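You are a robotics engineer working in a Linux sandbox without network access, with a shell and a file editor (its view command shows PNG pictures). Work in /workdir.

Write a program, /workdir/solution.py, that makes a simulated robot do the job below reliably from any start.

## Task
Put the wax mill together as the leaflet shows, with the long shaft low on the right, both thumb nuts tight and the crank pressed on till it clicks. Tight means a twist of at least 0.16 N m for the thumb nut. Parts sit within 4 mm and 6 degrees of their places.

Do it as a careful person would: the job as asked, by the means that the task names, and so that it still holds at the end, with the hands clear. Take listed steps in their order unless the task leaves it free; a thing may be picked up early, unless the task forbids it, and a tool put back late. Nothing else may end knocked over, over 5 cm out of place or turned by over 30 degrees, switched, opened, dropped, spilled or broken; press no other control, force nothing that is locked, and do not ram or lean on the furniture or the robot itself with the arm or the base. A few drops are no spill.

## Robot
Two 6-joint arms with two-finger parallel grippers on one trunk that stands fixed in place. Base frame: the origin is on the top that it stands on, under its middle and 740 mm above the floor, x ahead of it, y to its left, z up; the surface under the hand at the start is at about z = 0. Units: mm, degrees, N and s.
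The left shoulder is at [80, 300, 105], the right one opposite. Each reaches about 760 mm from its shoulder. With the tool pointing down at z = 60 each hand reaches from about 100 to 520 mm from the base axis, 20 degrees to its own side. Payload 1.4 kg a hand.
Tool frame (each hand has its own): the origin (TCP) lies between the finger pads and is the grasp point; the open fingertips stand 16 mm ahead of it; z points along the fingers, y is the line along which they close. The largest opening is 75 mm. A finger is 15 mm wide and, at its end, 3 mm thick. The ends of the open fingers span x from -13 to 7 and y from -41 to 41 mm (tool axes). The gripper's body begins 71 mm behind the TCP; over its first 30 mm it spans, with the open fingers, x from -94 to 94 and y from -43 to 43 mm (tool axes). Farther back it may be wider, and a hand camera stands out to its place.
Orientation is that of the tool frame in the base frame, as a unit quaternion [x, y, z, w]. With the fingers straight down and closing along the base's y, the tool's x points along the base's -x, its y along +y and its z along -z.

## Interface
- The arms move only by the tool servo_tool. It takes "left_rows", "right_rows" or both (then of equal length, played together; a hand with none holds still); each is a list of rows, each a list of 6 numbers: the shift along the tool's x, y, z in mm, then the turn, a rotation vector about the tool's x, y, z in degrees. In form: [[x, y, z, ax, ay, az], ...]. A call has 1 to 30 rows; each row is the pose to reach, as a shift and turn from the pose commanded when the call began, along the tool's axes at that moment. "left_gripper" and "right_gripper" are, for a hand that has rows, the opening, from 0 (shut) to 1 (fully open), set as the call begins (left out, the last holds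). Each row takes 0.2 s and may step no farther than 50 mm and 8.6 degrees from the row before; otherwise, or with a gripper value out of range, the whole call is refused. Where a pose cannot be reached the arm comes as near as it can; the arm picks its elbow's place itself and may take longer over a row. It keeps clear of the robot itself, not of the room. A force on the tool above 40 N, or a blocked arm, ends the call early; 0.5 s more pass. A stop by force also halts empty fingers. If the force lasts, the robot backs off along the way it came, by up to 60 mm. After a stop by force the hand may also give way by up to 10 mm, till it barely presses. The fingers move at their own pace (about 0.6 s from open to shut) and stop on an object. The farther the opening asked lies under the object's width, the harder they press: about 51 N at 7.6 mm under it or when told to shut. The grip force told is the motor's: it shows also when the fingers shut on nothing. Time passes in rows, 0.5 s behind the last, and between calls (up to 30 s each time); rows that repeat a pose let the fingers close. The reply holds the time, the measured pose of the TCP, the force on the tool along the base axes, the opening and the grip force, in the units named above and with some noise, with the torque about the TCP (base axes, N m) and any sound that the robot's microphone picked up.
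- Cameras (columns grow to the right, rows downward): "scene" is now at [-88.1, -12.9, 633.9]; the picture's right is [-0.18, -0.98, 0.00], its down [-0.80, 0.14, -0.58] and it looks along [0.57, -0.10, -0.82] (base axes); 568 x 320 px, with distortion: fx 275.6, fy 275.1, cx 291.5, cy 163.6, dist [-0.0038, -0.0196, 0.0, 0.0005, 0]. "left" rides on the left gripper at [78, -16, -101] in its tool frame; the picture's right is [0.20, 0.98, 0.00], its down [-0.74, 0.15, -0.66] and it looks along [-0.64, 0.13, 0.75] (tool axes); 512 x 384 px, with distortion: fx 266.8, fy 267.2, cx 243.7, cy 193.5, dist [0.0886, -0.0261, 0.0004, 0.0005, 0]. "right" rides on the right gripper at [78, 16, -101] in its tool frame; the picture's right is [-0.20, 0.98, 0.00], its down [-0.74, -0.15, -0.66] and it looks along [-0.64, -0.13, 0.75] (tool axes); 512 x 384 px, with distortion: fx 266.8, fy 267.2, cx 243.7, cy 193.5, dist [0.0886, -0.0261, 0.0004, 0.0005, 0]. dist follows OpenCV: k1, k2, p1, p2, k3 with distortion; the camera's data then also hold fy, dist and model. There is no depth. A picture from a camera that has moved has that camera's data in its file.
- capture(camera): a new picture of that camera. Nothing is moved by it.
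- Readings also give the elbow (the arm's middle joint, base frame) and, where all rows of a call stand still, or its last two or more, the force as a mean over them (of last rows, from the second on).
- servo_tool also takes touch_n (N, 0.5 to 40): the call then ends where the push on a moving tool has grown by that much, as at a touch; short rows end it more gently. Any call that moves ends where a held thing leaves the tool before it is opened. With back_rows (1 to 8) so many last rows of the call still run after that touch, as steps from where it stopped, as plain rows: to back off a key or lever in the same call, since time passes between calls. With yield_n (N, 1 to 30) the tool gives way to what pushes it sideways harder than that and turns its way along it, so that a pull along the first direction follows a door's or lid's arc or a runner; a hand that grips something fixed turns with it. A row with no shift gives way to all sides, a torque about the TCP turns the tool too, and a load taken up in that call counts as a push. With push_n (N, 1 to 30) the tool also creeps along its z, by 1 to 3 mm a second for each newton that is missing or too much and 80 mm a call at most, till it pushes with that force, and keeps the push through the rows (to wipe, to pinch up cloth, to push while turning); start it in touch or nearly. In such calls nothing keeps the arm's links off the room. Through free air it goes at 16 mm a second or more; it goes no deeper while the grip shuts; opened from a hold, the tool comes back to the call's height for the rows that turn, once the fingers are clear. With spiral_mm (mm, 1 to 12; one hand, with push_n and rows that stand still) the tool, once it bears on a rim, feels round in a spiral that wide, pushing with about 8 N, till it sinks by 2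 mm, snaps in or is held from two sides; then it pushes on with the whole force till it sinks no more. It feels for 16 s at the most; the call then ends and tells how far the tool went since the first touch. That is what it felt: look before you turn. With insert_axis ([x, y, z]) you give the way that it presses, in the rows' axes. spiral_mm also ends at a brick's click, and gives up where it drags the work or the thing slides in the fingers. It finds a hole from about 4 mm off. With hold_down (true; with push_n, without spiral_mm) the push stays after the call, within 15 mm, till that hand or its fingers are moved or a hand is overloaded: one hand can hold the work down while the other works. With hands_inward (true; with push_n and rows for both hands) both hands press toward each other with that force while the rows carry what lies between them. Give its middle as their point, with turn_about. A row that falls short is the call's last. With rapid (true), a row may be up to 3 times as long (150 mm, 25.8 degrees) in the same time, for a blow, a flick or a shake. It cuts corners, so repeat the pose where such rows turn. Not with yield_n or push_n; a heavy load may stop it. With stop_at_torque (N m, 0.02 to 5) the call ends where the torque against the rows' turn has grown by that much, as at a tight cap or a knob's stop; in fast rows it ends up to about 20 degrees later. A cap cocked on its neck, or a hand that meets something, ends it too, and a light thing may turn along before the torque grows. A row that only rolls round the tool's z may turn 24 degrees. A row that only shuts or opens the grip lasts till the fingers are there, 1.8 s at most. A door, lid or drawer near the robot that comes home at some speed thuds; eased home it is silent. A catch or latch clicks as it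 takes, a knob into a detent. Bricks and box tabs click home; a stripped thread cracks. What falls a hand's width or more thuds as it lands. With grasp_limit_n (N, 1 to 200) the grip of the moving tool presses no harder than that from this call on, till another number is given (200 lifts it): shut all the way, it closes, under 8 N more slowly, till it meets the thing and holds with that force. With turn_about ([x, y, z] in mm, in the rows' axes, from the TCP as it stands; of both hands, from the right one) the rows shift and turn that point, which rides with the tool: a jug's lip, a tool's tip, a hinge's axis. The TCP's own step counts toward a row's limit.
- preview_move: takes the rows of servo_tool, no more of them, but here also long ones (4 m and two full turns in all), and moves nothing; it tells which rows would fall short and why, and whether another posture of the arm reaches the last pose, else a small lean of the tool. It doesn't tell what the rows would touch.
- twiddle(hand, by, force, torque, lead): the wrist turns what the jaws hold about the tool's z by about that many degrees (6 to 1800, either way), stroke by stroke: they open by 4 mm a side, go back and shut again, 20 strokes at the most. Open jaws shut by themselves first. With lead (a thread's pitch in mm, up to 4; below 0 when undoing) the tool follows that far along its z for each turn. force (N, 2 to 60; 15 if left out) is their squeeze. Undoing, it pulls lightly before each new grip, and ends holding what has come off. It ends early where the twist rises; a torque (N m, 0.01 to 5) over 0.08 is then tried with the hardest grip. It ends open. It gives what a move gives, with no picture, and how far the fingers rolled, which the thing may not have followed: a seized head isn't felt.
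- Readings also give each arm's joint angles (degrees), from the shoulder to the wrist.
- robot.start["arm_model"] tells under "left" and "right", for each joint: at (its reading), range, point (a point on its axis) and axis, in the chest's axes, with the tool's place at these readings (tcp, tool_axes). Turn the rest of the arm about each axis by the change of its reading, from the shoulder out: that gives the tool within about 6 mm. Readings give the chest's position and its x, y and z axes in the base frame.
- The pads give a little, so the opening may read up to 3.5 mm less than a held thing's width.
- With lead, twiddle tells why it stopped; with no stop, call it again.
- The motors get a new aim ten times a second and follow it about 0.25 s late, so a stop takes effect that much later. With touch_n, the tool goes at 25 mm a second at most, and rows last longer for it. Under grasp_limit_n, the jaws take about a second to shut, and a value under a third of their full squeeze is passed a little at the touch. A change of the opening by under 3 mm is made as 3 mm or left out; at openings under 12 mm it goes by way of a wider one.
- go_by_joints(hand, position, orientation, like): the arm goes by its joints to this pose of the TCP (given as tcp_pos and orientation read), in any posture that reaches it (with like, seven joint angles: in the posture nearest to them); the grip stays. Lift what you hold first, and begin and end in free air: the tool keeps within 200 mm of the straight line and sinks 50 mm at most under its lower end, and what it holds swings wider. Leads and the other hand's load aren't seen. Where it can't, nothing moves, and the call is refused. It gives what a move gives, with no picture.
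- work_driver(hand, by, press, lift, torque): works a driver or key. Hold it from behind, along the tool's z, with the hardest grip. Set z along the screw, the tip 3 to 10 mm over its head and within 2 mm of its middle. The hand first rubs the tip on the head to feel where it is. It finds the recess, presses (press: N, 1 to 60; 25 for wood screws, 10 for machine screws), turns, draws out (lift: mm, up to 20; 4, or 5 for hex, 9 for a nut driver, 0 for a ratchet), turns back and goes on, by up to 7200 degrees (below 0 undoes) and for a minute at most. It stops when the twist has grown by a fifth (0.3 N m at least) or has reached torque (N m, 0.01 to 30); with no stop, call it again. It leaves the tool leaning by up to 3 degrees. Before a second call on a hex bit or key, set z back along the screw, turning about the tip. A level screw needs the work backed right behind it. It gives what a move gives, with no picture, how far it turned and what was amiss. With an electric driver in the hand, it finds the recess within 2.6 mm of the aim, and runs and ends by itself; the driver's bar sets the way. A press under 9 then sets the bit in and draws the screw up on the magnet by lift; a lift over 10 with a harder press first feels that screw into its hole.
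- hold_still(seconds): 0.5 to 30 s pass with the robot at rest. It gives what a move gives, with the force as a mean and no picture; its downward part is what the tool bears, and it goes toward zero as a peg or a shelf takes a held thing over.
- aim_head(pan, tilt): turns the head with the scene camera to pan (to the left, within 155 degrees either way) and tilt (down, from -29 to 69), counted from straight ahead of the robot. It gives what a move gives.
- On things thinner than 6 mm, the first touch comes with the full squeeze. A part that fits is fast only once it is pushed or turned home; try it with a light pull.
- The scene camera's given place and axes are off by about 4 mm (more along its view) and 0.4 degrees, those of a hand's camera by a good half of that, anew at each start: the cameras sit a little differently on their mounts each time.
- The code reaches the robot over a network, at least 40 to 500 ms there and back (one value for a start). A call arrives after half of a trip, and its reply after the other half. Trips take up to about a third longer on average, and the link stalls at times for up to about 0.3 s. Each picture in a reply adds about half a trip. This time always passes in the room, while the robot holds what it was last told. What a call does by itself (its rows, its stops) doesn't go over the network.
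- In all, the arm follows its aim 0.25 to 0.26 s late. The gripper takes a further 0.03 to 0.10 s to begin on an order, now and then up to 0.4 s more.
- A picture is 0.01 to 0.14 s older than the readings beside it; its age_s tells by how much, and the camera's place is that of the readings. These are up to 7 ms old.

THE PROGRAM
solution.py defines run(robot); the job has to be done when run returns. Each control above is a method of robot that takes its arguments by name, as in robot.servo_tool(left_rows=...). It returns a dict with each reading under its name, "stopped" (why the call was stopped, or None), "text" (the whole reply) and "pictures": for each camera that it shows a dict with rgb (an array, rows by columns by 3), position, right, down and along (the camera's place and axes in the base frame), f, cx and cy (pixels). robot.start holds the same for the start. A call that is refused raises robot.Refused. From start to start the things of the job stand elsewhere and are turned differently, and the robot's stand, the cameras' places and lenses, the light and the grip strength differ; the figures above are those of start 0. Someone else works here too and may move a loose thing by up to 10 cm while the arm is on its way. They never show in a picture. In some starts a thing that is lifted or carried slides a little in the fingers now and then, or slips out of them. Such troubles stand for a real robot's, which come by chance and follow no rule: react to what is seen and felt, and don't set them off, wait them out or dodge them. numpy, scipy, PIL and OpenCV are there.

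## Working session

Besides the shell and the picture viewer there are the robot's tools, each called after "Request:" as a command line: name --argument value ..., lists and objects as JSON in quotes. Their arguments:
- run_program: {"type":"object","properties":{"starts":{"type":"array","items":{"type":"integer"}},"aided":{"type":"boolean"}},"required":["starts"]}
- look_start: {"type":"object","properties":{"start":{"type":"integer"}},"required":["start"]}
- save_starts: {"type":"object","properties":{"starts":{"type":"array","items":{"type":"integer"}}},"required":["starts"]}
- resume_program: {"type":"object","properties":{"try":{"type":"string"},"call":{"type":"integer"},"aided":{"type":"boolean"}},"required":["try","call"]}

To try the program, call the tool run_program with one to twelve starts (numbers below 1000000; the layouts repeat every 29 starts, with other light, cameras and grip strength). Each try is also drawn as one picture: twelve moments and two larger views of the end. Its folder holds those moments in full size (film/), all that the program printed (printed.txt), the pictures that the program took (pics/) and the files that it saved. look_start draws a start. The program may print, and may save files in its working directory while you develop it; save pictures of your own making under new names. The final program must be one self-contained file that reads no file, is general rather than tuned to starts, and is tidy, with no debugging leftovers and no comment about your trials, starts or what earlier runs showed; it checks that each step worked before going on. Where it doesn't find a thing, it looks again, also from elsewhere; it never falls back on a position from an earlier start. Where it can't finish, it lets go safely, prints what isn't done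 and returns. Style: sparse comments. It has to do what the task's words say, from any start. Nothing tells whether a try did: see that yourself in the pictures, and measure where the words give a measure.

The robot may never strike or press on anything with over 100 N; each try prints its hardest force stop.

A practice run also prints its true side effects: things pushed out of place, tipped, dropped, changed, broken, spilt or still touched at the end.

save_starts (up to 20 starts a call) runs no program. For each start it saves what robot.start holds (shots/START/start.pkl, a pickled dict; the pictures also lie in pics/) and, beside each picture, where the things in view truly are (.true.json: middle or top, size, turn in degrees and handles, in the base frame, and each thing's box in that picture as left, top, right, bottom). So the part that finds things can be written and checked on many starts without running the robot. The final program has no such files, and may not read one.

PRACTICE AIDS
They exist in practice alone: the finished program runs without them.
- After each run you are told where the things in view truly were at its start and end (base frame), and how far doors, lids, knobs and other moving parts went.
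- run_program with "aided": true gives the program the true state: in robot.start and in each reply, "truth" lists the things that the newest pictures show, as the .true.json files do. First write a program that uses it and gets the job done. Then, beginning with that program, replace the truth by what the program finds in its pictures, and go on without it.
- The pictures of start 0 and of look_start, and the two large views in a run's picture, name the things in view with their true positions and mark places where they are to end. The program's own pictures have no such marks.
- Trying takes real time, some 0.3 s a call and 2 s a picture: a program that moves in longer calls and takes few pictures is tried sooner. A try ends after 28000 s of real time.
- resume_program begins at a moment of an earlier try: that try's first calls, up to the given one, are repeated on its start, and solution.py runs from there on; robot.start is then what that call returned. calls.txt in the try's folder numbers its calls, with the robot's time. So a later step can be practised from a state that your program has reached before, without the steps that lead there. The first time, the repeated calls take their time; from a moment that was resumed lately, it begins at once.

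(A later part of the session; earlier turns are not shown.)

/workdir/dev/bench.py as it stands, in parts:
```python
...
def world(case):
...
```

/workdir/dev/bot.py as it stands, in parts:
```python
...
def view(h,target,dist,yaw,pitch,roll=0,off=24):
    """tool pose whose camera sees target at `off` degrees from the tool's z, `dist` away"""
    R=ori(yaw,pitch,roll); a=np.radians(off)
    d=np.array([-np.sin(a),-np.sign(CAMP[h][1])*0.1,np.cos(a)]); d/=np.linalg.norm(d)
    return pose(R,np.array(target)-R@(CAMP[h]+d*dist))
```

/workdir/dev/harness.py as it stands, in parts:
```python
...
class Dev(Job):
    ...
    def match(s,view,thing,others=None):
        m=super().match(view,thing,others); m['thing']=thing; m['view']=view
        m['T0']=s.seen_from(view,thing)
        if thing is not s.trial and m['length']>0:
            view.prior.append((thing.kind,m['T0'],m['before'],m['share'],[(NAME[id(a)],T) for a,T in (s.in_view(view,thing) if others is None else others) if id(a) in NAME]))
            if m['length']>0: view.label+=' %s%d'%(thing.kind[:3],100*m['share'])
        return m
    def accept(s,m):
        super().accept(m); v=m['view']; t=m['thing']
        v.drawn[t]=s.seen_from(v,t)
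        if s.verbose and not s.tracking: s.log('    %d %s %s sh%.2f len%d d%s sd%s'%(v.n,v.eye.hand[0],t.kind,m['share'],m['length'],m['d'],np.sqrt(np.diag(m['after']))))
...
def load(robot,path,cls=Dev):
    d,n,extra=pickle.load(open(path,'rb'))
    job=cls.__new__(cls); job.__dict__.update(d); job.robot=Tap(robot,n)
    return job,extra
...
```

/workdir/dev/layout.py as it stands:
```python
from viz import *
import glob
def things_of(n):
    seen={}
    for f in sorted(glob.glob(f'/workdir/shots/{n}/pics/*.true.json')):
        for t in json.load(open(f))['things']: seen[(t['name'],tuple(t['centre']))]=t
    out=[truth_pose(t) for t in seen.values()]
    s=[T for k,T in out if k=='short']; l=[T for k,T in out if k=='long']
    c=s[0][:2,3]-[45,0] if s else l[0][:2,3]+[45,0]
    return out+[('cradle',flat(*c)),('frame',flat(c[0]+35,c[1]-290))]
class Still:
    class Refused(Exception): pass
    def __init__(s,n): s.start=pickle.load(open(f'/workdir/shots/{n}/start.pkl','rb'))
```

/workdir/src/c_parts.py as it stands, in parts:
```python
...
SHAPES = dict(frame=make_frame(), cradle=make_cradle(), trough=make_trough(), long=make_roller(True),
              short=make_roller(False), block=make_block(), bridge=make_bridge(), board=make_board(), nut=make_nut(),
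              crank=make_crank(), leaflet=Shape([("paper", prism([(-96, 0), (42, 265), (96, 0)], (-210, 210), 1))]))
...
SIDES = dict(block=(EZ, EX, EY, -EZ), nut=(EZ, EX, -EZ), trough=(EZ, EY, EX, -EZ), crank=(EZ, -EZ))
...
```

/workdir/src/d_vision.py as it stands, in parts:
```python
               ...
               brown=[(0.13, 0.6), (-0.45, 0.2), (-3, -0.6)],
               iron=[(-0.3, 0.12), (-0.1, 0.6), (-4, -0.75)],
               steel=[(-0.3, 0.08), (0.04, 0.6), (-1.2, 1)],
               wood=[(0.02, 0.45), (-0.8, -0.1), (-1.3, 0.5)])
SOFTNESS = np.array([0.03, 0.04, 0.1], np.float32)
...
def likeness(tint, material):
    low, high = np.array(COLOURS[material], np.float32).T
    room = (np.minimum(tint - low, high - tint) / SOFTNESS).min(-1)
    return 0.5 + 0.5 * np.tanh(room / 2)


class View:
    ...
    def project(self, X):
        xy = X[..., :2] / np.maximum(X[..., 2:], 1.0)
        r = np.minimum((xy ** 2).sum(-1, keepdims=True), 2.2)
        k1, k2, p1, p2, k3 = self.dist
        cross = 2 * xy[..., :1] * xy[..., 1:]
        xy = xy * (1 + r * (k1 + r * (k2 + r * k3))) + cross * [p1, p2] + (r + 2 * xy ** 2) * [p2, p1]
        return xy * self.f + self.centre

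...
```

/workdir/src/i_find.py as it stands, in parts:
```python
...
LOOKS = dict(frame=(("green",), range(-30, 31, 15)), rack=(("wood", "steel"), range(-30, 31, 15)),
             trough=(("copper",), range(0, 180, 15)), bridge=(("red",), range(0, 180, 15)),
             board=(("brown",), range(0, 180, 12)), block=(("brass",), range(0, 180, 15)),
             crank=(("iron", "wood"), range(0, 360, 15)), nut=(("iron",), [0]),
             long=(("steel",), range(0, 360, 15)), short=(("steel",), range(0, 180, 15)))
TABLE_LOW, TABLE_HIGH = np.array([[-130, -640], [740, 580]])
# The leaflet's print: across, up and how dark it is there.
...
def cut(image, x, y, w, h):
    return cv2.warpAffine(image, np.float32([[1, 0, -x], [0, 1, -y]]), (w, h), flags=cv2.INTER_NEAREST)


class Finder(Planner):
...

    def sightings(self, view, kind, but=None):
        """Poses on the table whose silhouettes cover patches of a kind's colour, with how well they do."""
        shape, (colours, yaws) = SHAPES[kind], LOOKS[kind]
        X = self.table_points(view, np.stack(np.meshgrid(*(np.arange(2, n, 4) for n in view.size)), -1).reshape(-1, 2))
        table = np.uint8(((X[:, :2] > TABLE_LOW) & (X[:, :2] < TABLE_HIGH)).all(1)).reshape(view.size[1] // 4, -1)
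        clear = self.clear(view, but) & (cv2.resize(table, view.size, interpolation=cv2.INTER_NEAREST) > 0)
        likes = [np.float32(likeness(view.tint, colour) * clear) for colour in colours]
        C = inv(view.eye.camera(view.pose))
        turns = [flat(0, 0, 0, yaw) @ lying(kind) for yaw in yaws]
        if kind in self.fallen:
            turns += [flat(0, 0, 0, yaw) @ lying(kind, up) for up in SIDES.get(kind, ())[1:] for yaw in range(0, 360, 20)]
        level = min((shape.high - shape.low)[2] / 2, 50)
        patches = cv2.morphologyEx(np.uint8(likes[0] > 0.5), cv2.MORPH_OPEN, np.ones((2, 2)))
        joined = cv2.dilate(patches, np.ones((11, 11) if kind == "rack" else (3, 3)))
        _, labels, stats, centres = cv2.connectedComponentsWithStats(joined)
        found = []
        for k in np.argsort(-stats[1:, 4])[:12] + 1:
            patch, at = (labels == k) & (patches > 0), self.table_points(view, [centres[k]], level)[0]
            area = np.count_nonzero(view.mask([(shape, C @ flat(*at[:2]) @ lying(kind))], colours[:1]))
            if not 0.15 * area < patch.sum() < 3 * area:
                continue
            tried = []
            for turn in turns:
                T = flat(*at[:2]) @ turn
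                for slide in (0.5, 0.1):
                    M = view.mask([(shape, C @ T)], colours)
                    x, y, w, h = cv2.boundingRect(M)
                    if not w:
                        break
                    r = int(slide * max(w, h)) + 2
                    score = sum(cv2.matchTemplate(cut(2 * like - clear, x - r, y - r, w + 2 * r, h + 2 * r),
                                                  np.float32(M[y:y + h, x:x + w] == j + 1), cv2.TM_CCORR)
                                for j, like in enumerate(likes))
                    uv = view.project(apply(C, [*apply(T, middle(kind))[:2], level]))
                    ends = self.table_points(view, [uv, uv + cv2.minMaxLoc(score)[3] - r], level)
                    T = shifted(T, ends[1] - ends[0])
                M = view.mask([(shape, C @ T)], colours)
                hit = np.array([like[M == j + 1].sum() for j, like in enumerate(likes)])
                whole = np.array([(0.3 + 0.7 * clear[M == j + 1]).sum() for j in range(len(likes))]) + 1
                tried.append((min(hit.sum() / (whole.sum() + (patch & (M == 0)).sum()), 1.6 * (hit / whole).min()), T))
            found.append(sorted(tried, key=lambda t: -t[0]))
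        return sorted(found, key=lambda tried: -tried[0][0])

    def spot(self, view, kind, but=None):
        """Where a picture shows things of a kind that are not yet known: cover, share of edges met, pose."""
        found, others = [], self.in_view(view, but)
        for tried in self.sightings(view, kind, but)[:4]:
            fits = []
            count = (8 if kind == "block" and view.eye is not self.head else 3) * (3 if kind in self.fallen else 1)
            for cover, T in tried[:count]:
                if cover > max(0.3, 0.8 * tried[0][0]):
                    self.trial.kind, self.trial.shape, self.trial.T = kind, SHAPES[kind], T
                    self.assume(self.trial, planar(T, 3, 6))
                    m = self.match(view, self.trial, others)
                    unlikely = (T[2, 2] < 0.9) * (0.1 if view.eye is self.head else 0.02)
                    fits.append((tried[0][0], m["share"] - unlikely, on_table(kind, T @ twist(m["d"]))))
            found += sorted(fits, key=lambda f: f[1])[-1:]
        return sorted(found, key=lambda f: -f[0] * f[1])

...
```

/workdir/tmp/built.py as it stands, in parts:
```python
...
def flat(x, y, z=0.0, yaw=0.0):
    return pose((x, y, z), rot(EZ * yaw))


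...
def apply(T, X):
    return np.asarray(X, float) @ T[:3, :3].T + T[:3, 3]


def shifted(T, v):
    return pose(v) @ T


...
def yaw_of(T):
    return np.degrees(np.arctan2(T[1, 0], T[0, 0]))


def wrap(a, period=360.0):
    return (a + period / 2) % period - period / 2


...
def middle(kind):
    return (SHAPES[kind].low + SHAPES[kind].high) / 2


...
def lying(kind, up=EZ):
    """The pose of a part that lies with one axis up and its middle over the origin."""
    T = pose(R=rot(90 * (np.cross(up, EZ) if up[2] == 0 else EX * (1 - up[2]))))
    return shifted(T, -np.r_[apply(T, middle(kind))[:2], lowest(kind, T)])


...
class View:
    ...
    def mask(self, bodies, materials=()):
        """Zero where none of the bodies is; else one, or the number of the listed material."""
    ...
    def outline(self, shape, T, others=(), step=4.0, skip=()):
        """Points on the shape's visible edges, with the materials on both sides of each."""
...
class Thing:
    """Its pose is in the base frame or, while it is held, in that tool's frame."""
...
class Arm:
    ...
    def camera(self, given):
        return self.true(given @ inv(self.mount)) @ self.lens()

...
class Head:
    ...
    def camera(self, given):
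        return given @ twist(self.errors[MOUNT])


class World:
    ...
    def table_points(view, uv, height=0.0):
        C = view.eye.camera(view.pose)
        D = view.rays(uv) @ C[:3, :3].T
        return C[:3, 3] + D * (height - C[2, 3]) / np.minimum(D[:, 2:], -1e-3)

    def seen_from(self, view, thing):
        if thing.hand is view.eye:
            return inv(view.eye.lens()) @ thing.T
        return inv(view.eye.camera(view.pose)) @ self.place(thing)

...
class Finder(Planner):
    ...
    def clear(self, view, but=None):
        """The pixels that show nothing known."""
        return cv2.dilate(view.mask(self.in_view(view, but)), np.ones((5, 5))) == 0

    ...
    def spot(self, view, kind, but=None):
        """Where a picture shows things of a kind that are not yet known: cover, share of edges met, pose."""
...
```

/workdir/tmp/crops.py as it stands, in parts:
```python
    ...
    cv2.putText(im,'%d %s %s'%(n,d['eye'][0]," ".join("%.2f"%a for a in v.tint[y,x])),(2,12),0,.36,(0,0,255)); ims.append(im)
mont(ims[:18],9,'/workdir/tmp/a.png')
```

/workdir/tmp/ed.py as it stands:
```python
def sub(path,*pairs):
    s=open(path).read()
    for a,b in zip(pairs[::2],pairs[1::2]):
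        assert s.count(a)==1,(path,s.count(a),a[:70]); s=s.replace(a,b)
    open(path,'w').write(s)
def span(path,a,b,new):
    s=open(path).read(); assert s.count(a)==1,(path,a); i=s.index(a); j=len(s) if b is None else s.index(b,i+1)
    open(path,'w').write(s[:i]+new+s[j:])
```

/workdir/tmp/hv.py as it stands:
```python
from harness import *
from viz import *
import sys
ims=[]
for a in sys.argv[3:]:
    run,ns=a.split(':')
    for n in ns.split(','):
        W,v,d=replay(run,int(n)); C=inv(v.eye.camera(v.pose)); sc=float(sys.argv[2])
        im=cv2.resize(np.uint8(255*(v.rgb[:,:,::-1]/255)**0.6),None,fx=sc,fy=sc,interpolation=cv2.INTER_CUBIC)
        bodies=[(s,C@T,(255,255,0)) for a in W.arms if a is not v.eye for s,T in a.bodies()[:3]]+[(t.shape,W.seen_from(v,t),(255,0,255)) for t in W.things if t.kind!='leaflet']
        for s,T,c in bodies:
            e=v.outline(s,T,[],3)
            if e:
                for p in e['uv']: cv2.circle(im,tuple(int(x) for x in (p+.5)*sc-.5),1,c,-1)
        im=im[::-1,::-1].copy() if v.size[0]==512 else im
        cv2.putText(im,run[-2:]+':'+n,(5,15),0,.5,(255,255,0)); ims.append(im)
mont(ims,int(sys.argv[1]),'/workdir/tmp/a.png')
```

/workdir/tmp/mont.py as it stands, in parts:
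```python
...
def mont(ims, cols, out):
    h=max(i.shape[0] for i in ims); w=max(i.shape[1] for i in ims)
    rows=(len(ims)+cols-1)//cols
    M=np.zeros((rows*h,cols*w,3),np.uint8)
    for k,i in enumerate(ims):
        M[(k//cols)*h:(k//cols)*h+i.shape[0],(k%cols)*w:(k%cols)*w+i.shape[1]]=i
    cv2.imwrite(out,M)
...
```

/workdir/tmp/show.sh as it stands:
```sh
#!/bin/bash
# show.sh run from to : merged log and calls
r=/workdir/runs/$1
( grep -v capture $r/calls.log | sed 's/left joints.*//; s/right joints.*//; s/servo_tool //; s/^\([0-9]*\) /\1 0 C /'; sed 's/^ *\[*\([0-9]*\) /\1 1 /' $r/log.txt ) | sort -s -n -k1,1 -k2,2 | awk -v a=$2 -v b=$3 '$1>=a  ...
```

```bash
cd /workdir && cat > dev/beval.py <<'EOF'
# beval.py kinds every [fallen]
from bench import *
from multiprocessing import Pool
kinds=sys.argv[1].split(','); every=int(sys.argv[2]); FALL=len(sys.argv)>3
cases=pickle.load(open('/workdir/tmp/cases.pkl','rb'))
def good(k,T,U):
    d=apply(T,middle(k))-apply(U,middle(k))
    return norm(d[:2])<28 and (k=='nut' or abs(wrap(yaw_of(T)-yaw_of(U),360 if k=='crank' else 180))<20) and T[2,2]>.9
def one(i):
    c=cases[i]; out=[]
    if not any(s[0] in kinds for s in c['seen']): return out
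    W,v=world(c); keep=list(W.things)
    for k in kinds:
        if not any(s[0]==k for s in c['seen']): continue
        W.things=[t for t in keep if t.kind!=k or t.hand or t.placed]
        if FALL: W.fallen={k}
        t0=time.process_time(); f=W.spot(v,k); dt=time.process_time()-t0
        for s in c['seen']:
            if s[0]==k:
                g=[x for x in f if good(k,x[2],s[1])]
                out.append(dict(i=i,k=k,tp=True,eye=c['eye'],cover=g[0][0] if g else 0,share=g[0][1] if g else 0,elev=s[4],dist=s[5],T=s[1],dt=dt))
        for x in f:
            if not any(kk==k and good(k,x[2],U) for kk,U in c['truth']) and not any(kk==k+'?' and norm(U[:2,3]-x[2][:2,3])<70 for kk,U in c['truth']):
                near=any(kk==k and norm(apply(U,middle(k))[:2]-apply(x[2],middle(k))[:2])<45 for kk,U in c['truth'])
                out.append(dict(i=i,k=k,tp=False,near=near,eye=c['eye'],cover=x[0],share=x[1],T=x[2],elev=1))
    return out
if __name__=='__main__':
    ids=[i for i,c in enumerate(cases) if c['eye']=='scene' or i%every==0]
    with Pool(2) as p: R=sum(p.map(one,ids,8),[])
    pickle.dump(R,open('/workdir/tmp/res.pkl','wb'))
    for k in kinds:
        for name,sel in (('head',lambda r:r['eye']=='scene'),('hand steep',lambda r:r['eye']!='scene' and r['elev']>.5),('hand flat',lambda r:r['elev']<=.5)):
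            T=np.array([r['cover']*r['share'] for r in R if r['k']==k and r['tp'] and sel(r)]); F=np.array([(r['cover']*r['share'],r['near']) for r in R if r['k']==k and not r['tp'] and sel(r)]).reshape(-1,2)
            if len(T): print('%-6s %-10s n%3d'%(k,name,len(T)),'hit',*['%3.0f'%(100*(T>t).mean()) for t in (.12,.25,.33,.4)],' false',*['%3d'%((F[:,0]>t)&(F[:,1]==0)).sum() for t in (.12,.25,.33,.4)],' askew',*['%3d'%((F[:,0]>t)&(F[:,1]>0)).sum() for t in (.25,.33,.4)])
        print('   time %.2f'%np.mean([r['dt'] for r in R if r['k']==k and r['tp']]))
EOF
time ./py dev/beval.py trough,bridge,board,block,crank,nut 3
```

```text
trough head       n 68 hit 100  97  94  91  false   0   0   0   0  askew   0   0   0
trough hand steep n 15 hit  80  73  67  67  false   2   0   0   0  askew   1   1   0
trough hand flat  n  8 hit  75  75  75  75  false   0   0   0   0  askew   0   0   0
   time 0.61
bridge head       n 70 hit 100 100 100 100  false   0   0   0   0  askew   1   0   0
bridge hand steep n 13 hit 100 100 100 100  false   3   3   3   1  askew   5   4   4
bridge hand flat  n 23 hit  65  65  61  57  false   0   0   0   0  askew   0   0   0
   time 0.55
board  head       n 86 hit  99  99  97  92  false  57  17   3   2  askew   1   1   0
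board  hand steep n 20 hit 100  95  95  95  false   8   7   5   2  askew   0   0   0
board  hand flat  n 19 hit  63  58  53  53  false   0   0   0   0  askew   0   0   0
   time 0.62
block  head       n157 hit  99  96  96  96  false  54  28   3   1  askew   2   2   2
block  hand steep n 77 hit  99  96  92  87  false  11   8   3   3  askew  13  13  13
block  hand flat  n 49 hit  71  71  71  71  false   0   0   0   0  askew   0   0   0
   time 1.08
crank  head       n104 hit  94  93  63  29  false  36   2   0   0  askew   0   0   0
crank  hand steep n 51 hit  84  75  61  22  false   2   1   0   0  askew   0   0   0
crank  hand flat  n 32 hit  72  62  53  25  false   0   0   0   0  askew   0   0   0
   time 1.35
nut    head       n125 hit  93  78  66  38  false  67  19   1   1  askew   0   0   0
nut    hand steep n 38 hit  74  63  53  47  false  37   6   1   1  askew   9   4   3
nut    hand flat  n131 hit  64  57  47  27  false   0   0   0   0  askew   0   0   0
   time 0.26
real	6m37.668s
user	12m25.096s
sys	0m4.957s
```

```bash
cd /workdir && cp -r src tmp/src_019 && cat tmp/ed.py && cat > tmp/t.py <<'EOF'
from bench import *
R=pickle.load(open('tmp/res.pkl','rb')); cases=pickle.load(open('tmp/cases.pkl','rb'))
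rng=np.random.default_rng(0); out={}
for k in ('nut','crank'):
    rs=[r for r in R if r['k']==k and r['tp']]; rs=[rs[i] for i in rng.permutation(len(rs))[:110]]
    for r in rs:
        W,v=world(cases[r['i']]); W.things=[t for t in W.things if t.kind!=k or t.hand or t.placed]
        t=Thing(k,r['T']); W.lay(t,r['T'],3,3); m=W.match(v,t)
        if m['share']<.35: continue
        W.accept(m); M=v.mask([(t.shape,W.seen_from(v,t))],('iron','wood')); cl=W.clear(v,t)
        ring=(cv2.dilate(M,np.ones((11,11)))>0)&(cv2.dilate(M,np.ones((5,5)))==0)&cl
        for name,sel in (('iron',(cv2.erode(np.uint8(M==1),np.ones((2,2)))>0)&cl),('wood',(cv2.erode(np.uint8(M==2),np.ones((2,2)))>0)&cl),('ring',ring)):
            if sel.sum()>10: out.setdefault((k,r['eye']=='scene',name),[]).append(np.percentile(v.tint[sel],[10,50,90],axis=0))
np.set_printoptions(precision=2)
for key,a in sorted(out.items()):
    a=np.array(a); print(key,len(a))
    for c,name in enumerate(('rg','bg','lum')): print('   ',name,'p10',np.percentile(a[:,0,c],[5,50,95]),'p50',np.percentile(a[:,1,c],[5,50,95]),'p90',np.percentile(a[:,2,c],[5,50,95]))
EOF
./py tmp/t.py
```

```text
def sub(path,*pairs):
    s=open(path).read()
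    for a,b in zip(pairs[::2],pairs[1::2]):
        assert s.count(a)==1,(path,s.count(a),a[:70]); s=s.replace(a,b)
    open(path,'w').write(s)
def span(path,a,b,new):
    s=open(path).read(); assert s.count(a)==1,(path,a); i=s.index(a); j=len(s) if b is None else s.index(b,i+1)
    open(path,'w').write(s[:i]+new+s[j:])
('crank', False, 'iron') 46
    rg p10 [-0.06 -0.01  0.01] p50 [-0.02  0.02  0.07] p90 [0.02 0.07 0.14]
    bg p10 [-0.16 -0.04  0.04] p50 [-0.06  0.07  0.14] p90 [0.09 0.14 0.22]
    lum p10 [-2.87 -2.07 -1.62] p50 [-2.4  -1.59 -1.15] p90 [-1.64 -1.07 -0.46]
('crank', False, 'ring') 46
    rg p10 [-0.01  0.    0.02] p50 [0.01 0.02 0.04] p90 [0.03 0.06 0.15]
    bg p10 [-0.22 -0.06 -0.03] p50 [-0.05 -0.03 -0.  ] p90 [-0.03 -0.    0.03]
    lum p10 [-2.15 -0.99 -0.26] p50 [-0.74 -0.18 -0.02] p90 [-0.23 -0.04  0.12]
('crank', False, 'wood') 46
    rg p10 [-0.06  0.01  0.06] p50 [0.02 0.07 0.11] p90 [0.08 0.12 0.2 ]
    bg p10 [-0.43 -0.25 -0.15] p50 [-0.25 -0.15 -0.07] p90 [-0.13 -0.03  0.12]
    lum p10 [-1.89 -1.39 -0.33] p50 [-1.43 -0.19  0.05] p90 [-0.41  0.12  0.26]
('crank', True, 'iron') 59
    rg p10 [-0.02  0.01  0.04] p50 [0.02 0.06 0.09] p90 [0.06 0.11 0.15]
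    bg p10 [-0.16 -0.1  -0.02] p50 [-0.06  0.01  0.07] p90 [0.06 0.12 0.16]
    lum p10 [-1.82 -1.6  -1.41] p50 [-1.54 -1.35 -1.13] p90 [-1.18 -0.9  -0.71]
('crank', True, 'ring') 59
    rg p10 [-0.    0.02  0.04] p50 [0.01 0.03 0.05] p90 [0.03 0.05 0.07]
    bg p10 [-0.09 -0.05 -0.03] p50 [-0.07 -0.03 -0.01] p90 [-0.05 -0.02  0.01]
    lum p10 [-0.48 -0.32 -0.18] p50 [-0.26 -0.18 -0.05] p90 [-0.19 -0.09  0.02]
('crank', True, 'wood') 59
    rg p10 [-0.    0.03  0.05] p50 [0.04 0.06 0.08] p90 [0.07 0.1  0.13]
    bg p10 [-0.24 -0.21 -0.17] p50 [-0.19 -0.15 -0.12] p90 [-0.13 -0.1  -0.05]
    lum p10 [-1.06 -0.44 -0.27] p50 [-0.21 -0.1   0.02] p90 [-0.03  0.09  0.21]
('nut', False, 'iron') 50
    rg p10 [-0.09 -0.02  0.03] p50 [-0.02  0.02  0.07] p90 [0.02 0.08 0.13]
    bg p10 [-0.16 -0.05  0.04] p50 [-0.01  0.07  0.15] p90 [0.07 0.14 0.22]
    lum p10 [-2.56 -1.98 -1.64] p50 [-2.2  -1.61 -1.24] p90 [-1.81 -1.18 -0.75]
('nut', False, 'ring') 50
    rg p10 [-0.01  0.    0.03] p50 [0.   0.02 0.05] p90 [0.02 0.06 0.16]
    bg p10 [-0.19 -0.05 -0.02] p50 [-0.05 -0.01  0.01] p90 [-0.03  0.    0.06]
    lum p10 [-1.76 -0.82 -0.17] p50 [-1.   -0.21  0.  ] p90 [-0.39 -0.05  0.23]
('nut', True, 'iron') 42
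    rg p10 [-0.01  0.03  0.05] p50 [0.03 0.07 0.1 ] p90 [0.05 0.12 0.16]
    bg p10 [-0.16 -0.1  -0.02] p50 [-0.05 -0.01  0.07] p90 [0.06 0.11 0.15]
    lum p10 [-2.15 -1.9  -1.67] p50 [-1.9  -1.64 -1.49] p90 [-1.31 -1.01 -0.73]
('nut', True, 'ring') 42
    rg p10 [0.01 0.02 0.04] p50 [0.02 0.04 0.05] p90 [0.03 0.05 0.07]
    bg p10 [-0.08 -0.05 -0.03] p50 [-0.06 -0.04 -0.02] p90 [-0.05 -0.03 -0.  ]
    lum p10 [-0.45 -0.29 -0.14] p50 [-0.36 -0.22 -0.09] p90 [-0.3  -0.17 -0.04]
```

```bash
cd /workdir && cat > tmp/e.py <<'EOF'
from ed import *
sub('src/d_vision.py','iron=[(-0.3, 0.12), (-0.1, 0.6), (-4, -0.75)]','iron=[(-0.3, 0.19), (-0.25, 0.6), (-4, -0.75)]',
 'wood=[(0.02, 0.45), (-0.8, -0.1), (-1.3, 0.5)]','wood=[(-0.02, 0.45), (-0.8, -0.09), (-1.6, 0.6)]')
span('src/i_find.py','    def sightings(','    def spot(','''    def sightings(self, view, kind, but=None):
        """For each patch of a kind's colour, poses on the table whose silhouettes cover it, with how well they do."""
        colours, found = LOOKS[kind][0], []
        X = self.table_points(view, np.stack(np.meshgrid(*(np.arange(2, n, 4) for n in view.size)), -1).reshape(-1, 2))
        table = np.uint8(((X[:, :2] > TABLE_LOW) & (X[:, :2] < TABLE_HIGH)).all(1)).reshape(view.size[1] // 4, -1)
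        clear = self.clear(view, but) & (cv2.resize(table, view.size, interpolation=cv2.INTER_NEAREST) > 0)
        for lighter in IRON_LEVELS if colours[0] == "iron" else [0]:
            likes = [np.float32(likeness(view.tint + np.float32(EZ * lighter * (colour == "iron")), colour) * clear)
                     for colour in colours]
            patches = cv2.morphologyEx(np.uint8(likes[0] > 0.5), cv2.MORPH_OPEN, np.ones((2, 2)))
            joined = cv2.dilate(patches, np.ones((11, 11) if kind == "rack" else (3, 3)))
            _, labels, stats, _ = cv2.connectedComponentsWithStats(joined)
            found += [self.covers(view, kind, (labels == k) & (patches > 0), likes, clear)
                      for k in np.argsort(-stats[1:, 4])[:14] + 1]
        found = sorted(filter(None, found), key=lambda tried: -tried[0][0])
        at = [apply(tried[0][1], middle(kind)) for tried in found]
        return [tried for k, tried in enumerate(found) if all(norm(at[k] - better) > 20 for better in at[:k])]

    def covers(self, view, kind, patch, likes, clear):
        """Slides a kind's silhouette, at each of its turns, onto a patch."""
        shape, (colours, yaws), C = SHAPES[kind], LOOKS[kind], inv(view.eye.camera(view.pose))
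        level, tried = min((shape.high - shape.low)[2] / 2, 50), []
        at = self.table_points(view, [cv2.findNonZero(np.uint8(patch)).mean((0, 1))], level)[0]
        area = np.count_nonzero(view.mask([(shape, C @ flat(*at[:2]) @ lying(kind))], colours[:1]))
        if not 0.15 * area < patch.sum() < 3 * area:
            return []
        turns = [(EZ, yaw) for yaw in yaws]
        if kind in self.fallen:
            turns += [(up, yaw) for up in SIDES.get(kind, ())[1:] for yaw in range(0, 360, 20)]
        worth = [2 * like - clear for like in likes]
        for up, yaw in turns:
            T = flat(*at[:2], 0, yaw) @ lying(kind, up)
            for slide in (0.5, 0.1):
                M = view.mask([(shape, C @ T)], colours)
                x, y, w, h = cv2.boundingRect(M)
                if not w:
                    break
                r = int(slide * max(w, h)) + 2
                score = sum(cv2.matchTemplate(cut(image, x - r, y - r, w + 2 * r, h + 2 * r),
                                              np.float32(M[y:y + h, x:x + w] == j + 1), cv2.TM_CCORR)
                            for j, image in enumerate(worth))
                uv = view.project(apply(C, [*apply(T, middle(kind))[:2], level]))
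                ends = self.table_points(view, [uv, uv + cv2.minMaxLoc(score)[3] - r], level)
                T = shifted(T, ends[1] - ends[0])
            M = view.mask([(shape, C @ T)], colours)
            hit = np.array([like[M == j + 1].sum() for j, like in enumerate(likes)])
            whole = np.array([(0.3 + 0.7 * clear[M == j + 1]).sum() for j in range(len(likes))]) + 1
            tried.append((min(hit.sum() / (whole.sum() + (patch & (M == 0)).sum()), 1.6 * (hit / whole).min()), T))
        return sorted(tried, key=lambda t: -t[0])

''')
sub('src/i_find.py','TABLE_LOW, TABLE_HIGH =','''# Iron is told from shadow by its darkness alone, so several levels of that are tried.
IRON_LEVELS = (-0.2, 0.2, 0.6, 1.1)
TABLE_LOW, TABLE_HIGH =''')
EOF
./py tmp/e.py && time ./py dev/beval.py crank,nut 3
```

```text
crank  head       n104 hit  95  95  95  88  false 160  15   2   0  askew   0   0   0
crank  hand steep n 51 hit  90  88  80  69  false  39   6   2   0  askew   2   2   0
crank  hand flat  n 32 hit  78  75  66  62  false   0   0   0   0  askew   0   0   0
   time 3.72
nut    head       n125 hit  99  98  98  94  false  85  31   6   1  askew   0   0   0
nut    hand steep n 38 hit  92  92  82  68  false  66  19  11   5  askew   9   9   8
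nut    hand flat  n131 hit  86  85  82  76  false   0   0   0   0  askew   0   0   0
   time 0.59
real	7m53.107s
user	14m2.105s
sys	0m5.590s
```

```bash
cd /workdir && cat > dev/bview.py <<'EOF'
# bview.py "python condition on r, s=cover*share"
from bench import *
from viz import mont
R=pickle.load(open('/workdir/tmp/res.pkl','rb')); cases=pickle.load(open('/workdir/tmp/cases.pkl','rb')); ims=[]
rs=[r for r in R if eval(sys.argv[1],dict(r,s=r['cover']*r['share'],near=r.get('near')))]; print(len(rs))
for r in rs[::max(1,len(rs)//30)][:32]:
    c=cases[r['i']]; W,v=world(c); k=r['k']; T=inv(v.eye.camera(v.pose))@r['T']
    uv=v.project(apply(T,SHAPES[k].corners)); x,y=uv.mean(0).astype(int); h=int(max(np.ptp(uv,axis=0).max()*.9,22))
    im=cv2.resize(cut(np.uint8(255*(v.rgb[:,:,::-1]/255)**0.7),x-h,y-h,2*h,2*h),(220,220),interpolation=cv2.INTER_CUBIC)
    e=v.outline(SHAPES[k],T,[],2)
    for p in (e['uv'] if e else []): cv2.circle(im,tuple(int(a) for a in (p-(x-h,y-h)+.5)*110/h),1,(0,255,0) if r['tp'] else (0,0,255),-1)
    if c['eye']!='scene': im=im[::-1,::-1].copy()
    cv2.putText(im,'%s:%d%s %s %d/%d'%((c['run'] or 'shot').replace('_start','.'),c['n'],c['eye'][0],k[:3],100*r['cover'],100*r['share']),(2,12),0,.4,(255,0,0)); ims.append(im)
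mont(ims,8,'/workdir/tmp/a.png')
EOF
./py dev/bview.py "not tp and s>.33"; cp tmp/a.png tmp/b.png;  ./py dev/bview.py "tp and s<.33 and elev>.5"
```

```text
32
25
```

View /workdir/tmp/b.png

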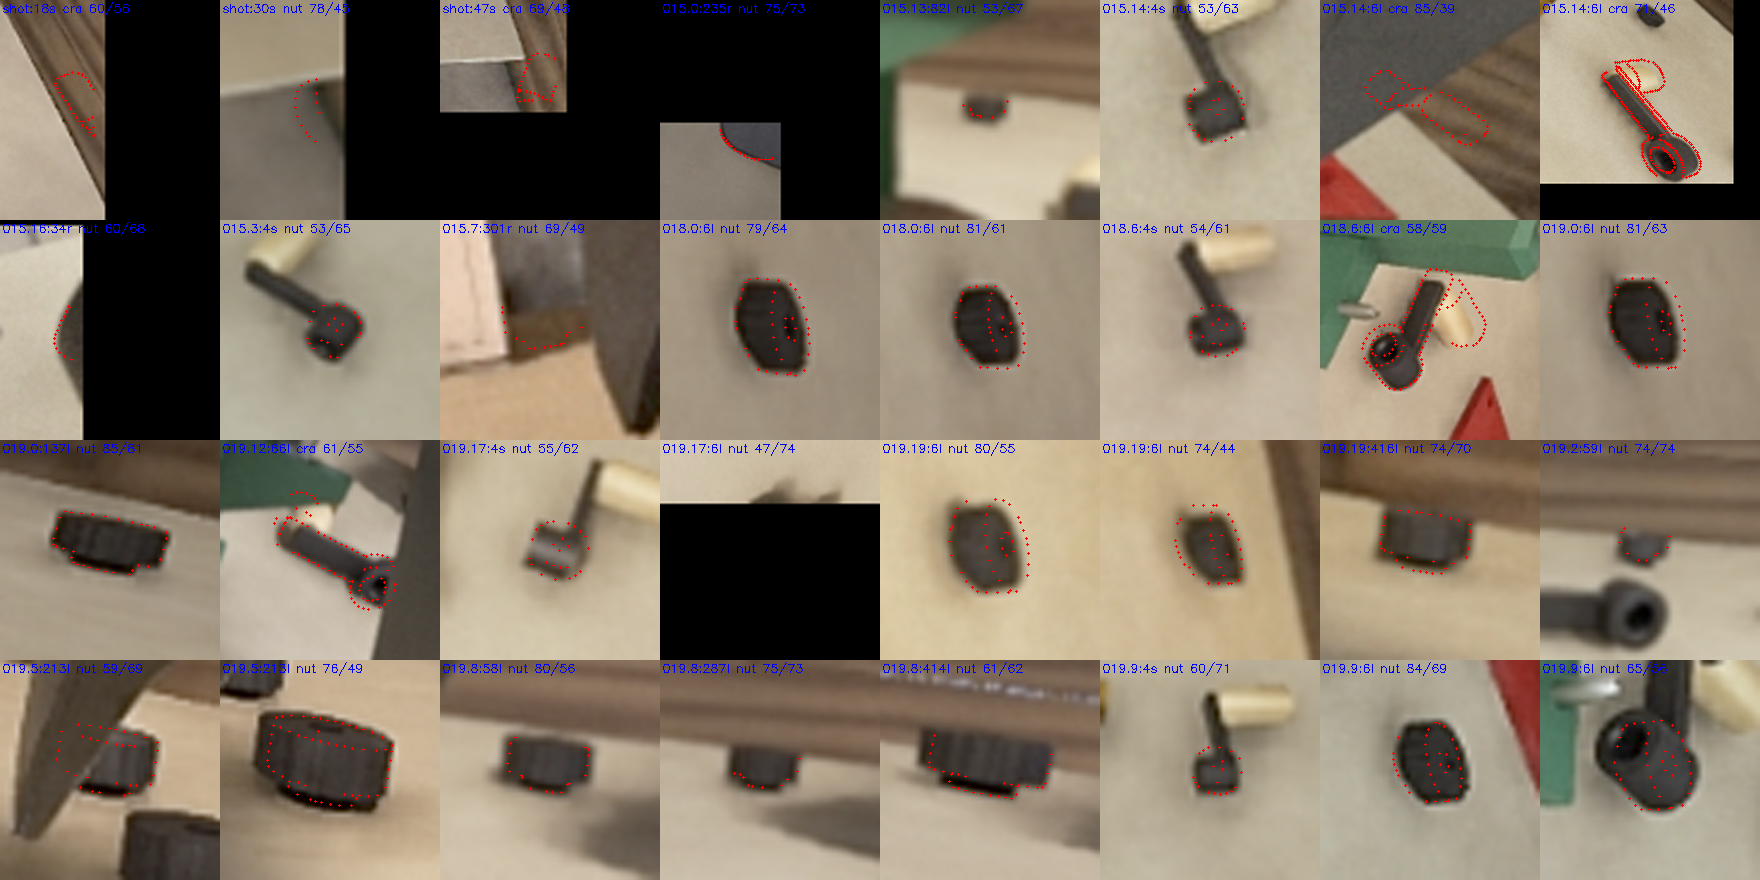

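View /workdir/tmp/a.png

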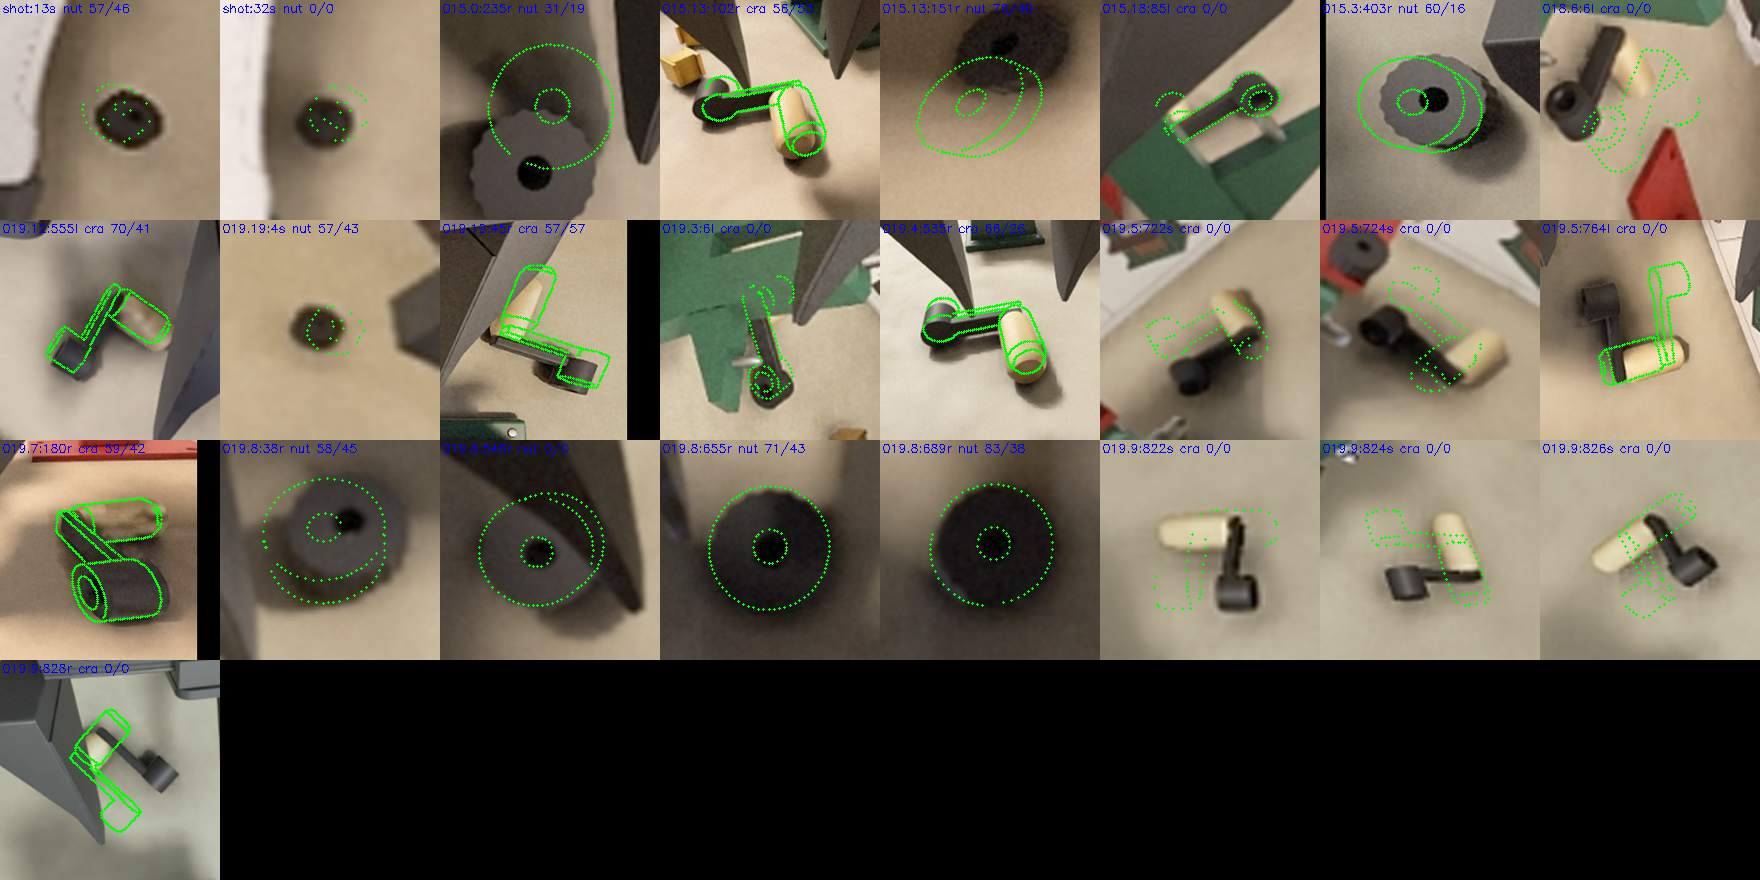

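```bash
cd /workdir; bash tmp/show.sh 019_start3 24 92 ' frame \| bridge sh' | cut -c1-150 | grep -v "rows=" | head -60; ./py tmp/hv.py 3 1.1 019_start3:$(ls runs/019_start3/ov | sed 's/.pkl//' | awk '$1>27 && $1<84{printf "%d,",$1}' | cut -d, -f1,12,15,18,21,24)
```

```text
26  track trough True l:86/86/85 moved [ 0. -0.2 0.9 0.1 -0. -0.1]
26  70s] held trough at [143.5 300.8 29. ] miss [ 0.3 0.7 -14.5] TRUE [143. 302. 51.] yaw 76.0 tilt 1 err [-4. 0.8 1. ]
26  70s] plan trough left w 3 pad [-27.5 -7.3 34.7] z [-0.0, 0.43, -0.91] final c0.8
26  70s] route trough low len 564 high 0 max 72 minx 178 t 0.4
27  79s] TROUBLE the trough slipped out of the fingers ['travel', 'run_free', 'play', 'call']
29  C 84.2 aim_head pan=-12 tilt=50
30  track trough True s:91 moved [ 0.1 0.1 0. -0. -0. -0. ]
30  84s] add trough [226.4 -32.1] -179 up [ 0. -0. -1.] True
30  84s] plan trough right w 58 pad [-0. 39. 26.9] z [-0.0, -0.26, 0.97] hop [165. 70.]
32  r trough sh0.46 len536 d[-4. 1.3 1. 0.1 0.1 -0.1] sd[0.2 0.3 0.4 0.2 0.2 0.2]
34  r trough sh0.35 len640 d[ 0.5 0.8 -0.3 -0. 0. 0.3] sd[0.2 0.3 0.2 0.2 0.2 0.2]
38  track trough True r:45/71/71 moved [ 1.5 0.8 -5.7 -3.4 -1.5 0.7]
38  127s] held trough at [-119.6 16.4 78.6] miss [176.4 -0.3 -2.4] TRUE [-122. 15. 56.] yaw -90.0 tilt 4 err [ 1.7 -2. -0.1]
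38  127s] plan trough right w 58 pad [-0.2 37.4 35.4] z [0.02, -0.31, 0.95] hop [165. 74.8]
38  127s] route trough low len 150 high 0 max 48 minx 165 t 0.1
40  track trough True r:74/75/76 moved [-0. -0. -0. 0. 0.1 -0. ]
40  151s] held trough at [-183.4 126. 88.2] miss [168.1 -1.7 0.4] TRUE [-184. 122. 66.] yaw -91.0 tilt 12 err [-1.1 -3.8 0.1]
44  157s] plan trough right w 58 pad [-0. 37.2 25.8] z [-0.0, -0.71, 0.71] hop [149.5 23.8]
46  r trough sh0.86 len498 d[ 1.2 1.9 -0.3 -0. -0. 1.7] sd[0.4 0.5 0.2 0.1 0.2 0.4]
48  r trough sh0.91 len455 d[-0.1 -0. -0.8 -0.1 -0.2 -0.1] sd[0.5 0.3 0.2 0.2 0.2 0.6]
52  track trough True r:88/89/89 moved [ 0.1 0.8 -0.8 1.4 -0.4 -0.4]
52  188s] held trough at [-183.6 120.9 73.5] miss [-179.6 3.2 0.4] TRUE [-185. 121. 49.] yaw -91.0 tilt 1 err [-0.5 -2.8 1.8]
52  188s] plan trough right w 58 pad [-0.2 35.8 26. ] z [0.01, -0.69, 0.72] hop [149.5 23.8]
52  188s] route trough low len 147 high 0 max 56 minx 149 t 0.2
54  track trough True r:55/56/56 moved [ 0.2 -0.3 -0.1 0.2 0.1 0.2]
54  216s] held trough at [-193.7 75.9 95.5] miss [-92.4 -52.9 41.2] TRUE [-214. 89. 90.] yaw 159.0 tilt 78 err [-0.1 -4.9 0.7]
58  223s] plan trough left w 3 pad [-27.5 0. 37. ] z [0.0, -0.64, -0.77] hop [130. 70.]
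62  l trough sh0.80 len501 d[-0. 3.5 -0.2 -0.2 0.4 0. ] sd[0.2 0.3 0.3 0.2 0.3 0.2]
62  254s] plan trough right w 58 pad [-0. 36.8 20.6] z [-0.0, -0.79, -0.61] hop [ 267.6 -249.1]
66  r trough sh0.69 len1073 d[-2.6 1.6 -3.5 0.5 0.4 0.1] sd[0.3 0.4 0.5 0.2 0.4 0.2]
68  r trough sh0.86 len970 d[-0.1 -0.1 -0.1 -0.1 -0.1 0.1] sd[0.6 0.5 0.4 0.1 0.7 0.2]
69  300s] plan trough left w 3 pad [-27.5 0. 37. ] z [0.0, 0.57, -0.82] hop [165. 70.]
72  l trough sh0.92 len532 d[ 0. 0.2 -0. 0.2 0. 0. ] sd[0.2 0.3 0.2 0.2 0.3 0.1]
72  327s] plan trough right w 58 pad [ 0. 0. 35.] z [-0.0, -0.57, -0.82] hop [200. 35.]
75  r trough sh0.73 len1419 d[ 0.1 1.2 -0.8 0.3 0.1 -0.1] sd[0.3 0.2 0.3 0.2 0.4 0.2]
77  r trough sh0.64 len511 d[ 0.1 -0.3 -0.1 0.1 0.1 0. ] sd[0.4 0.6 0.3 0.2 0.2 0.2]
78  368s] TROUBLE the trough did not stay put ['fetch', 'pick']
78  368s] plan trough right w 46 pad [15.1 52.3 23. ] z [-0.61, 0.79, -0.0] hop [ 281.5 -190.1]
80  r trough sh0.54 len696 d[-0. 3.3 2.7 2.1 -0. -0.2] sd[0.2 0.2 0.2 0.2 0.2 0.2]
82  403s] TROUBLE the trough is not where it was ['fetch', 'pick', 'stays', 'confirm']
85  C 414.8 aim_head pan=-12 tilt=50
86  track trough True s:84 moved [-0.2 0.7 -0. 0. -0. 0.3]
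86  415s] add trough [ 88. 120.4] 43 up [0. 0. 1.] True
86  track bridge True s:89 moved [-0. -0.1 -0. -0. 0. -0. ]
86  415s] add bridge [ 172.4 -142.8] -2 up [-0. 0. 1.] True
86  track board True s:92 moved [ 0.1 0.2 -0. 0. -0. 0. ]
86  415s] add board [530.6 -32.7] 121 up [0. 0. 1.] True
86  track crank True s:69 moved [ 0.5 0.7 -0. -0. -0. -0.7]
86  415s] add crank [ 332.3 -277.2] 42 up [ 0. -0. 1.] True
86  track block True s:86 moved [ 0.8 0.3 -0. -0. 0. -0.6]
86  415s] add block [ 384.4 -183.2] 163 up [ 0. -0. 1.] True
86  track block True s:86/82 moved [-0.6 0.1 -0. -0. 0. -1.9]
86  415s] add block [ 331.5 -410.7] 132 up [0. 0. 1.] True
86  track nut True s:81 moved [ 0.1 -0.1 -0. 0. 0. -0. ]
86  415s] add nut [ 181.8 -373.3] 0 up [ 0. -0. 1.] True
86  track nut True s:81/68 moved [ 0.2 -0.5 -0. 0. 0. 0. ]
86  415s] add nut [ 162.7 -480.4] 0 up [-0. -0. 1.] True
86  415s] plan trough right w 3 pad [-27.5 -4. 37. ] z [0.0, 0.42, -0.91] final c2.4
88  r trough sh0.69 len1265 d[-2.2 -0.9 1.4 0.2 -0.1 0.1] sd[0.2 0.3 0.4 0.2 0.2 0.2]
90  r trough sh0.65 len1482 d[-0.5 0.2 0.5 0.1 -0. -0.1] sd[0.2 0.2 0.2 0.1 0.2 0.1]Traceback (most recent call last):
  File "/workdir/tmp/hv.py", line 8, in <module>
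    W,v,d=replay(run,int(n)); C=inv(v.eye.camera(v.pose)); sc=float(sys.argv[2])
                     ~~~^^^
ValueError: invalid literal for int() with base 10: ''
```

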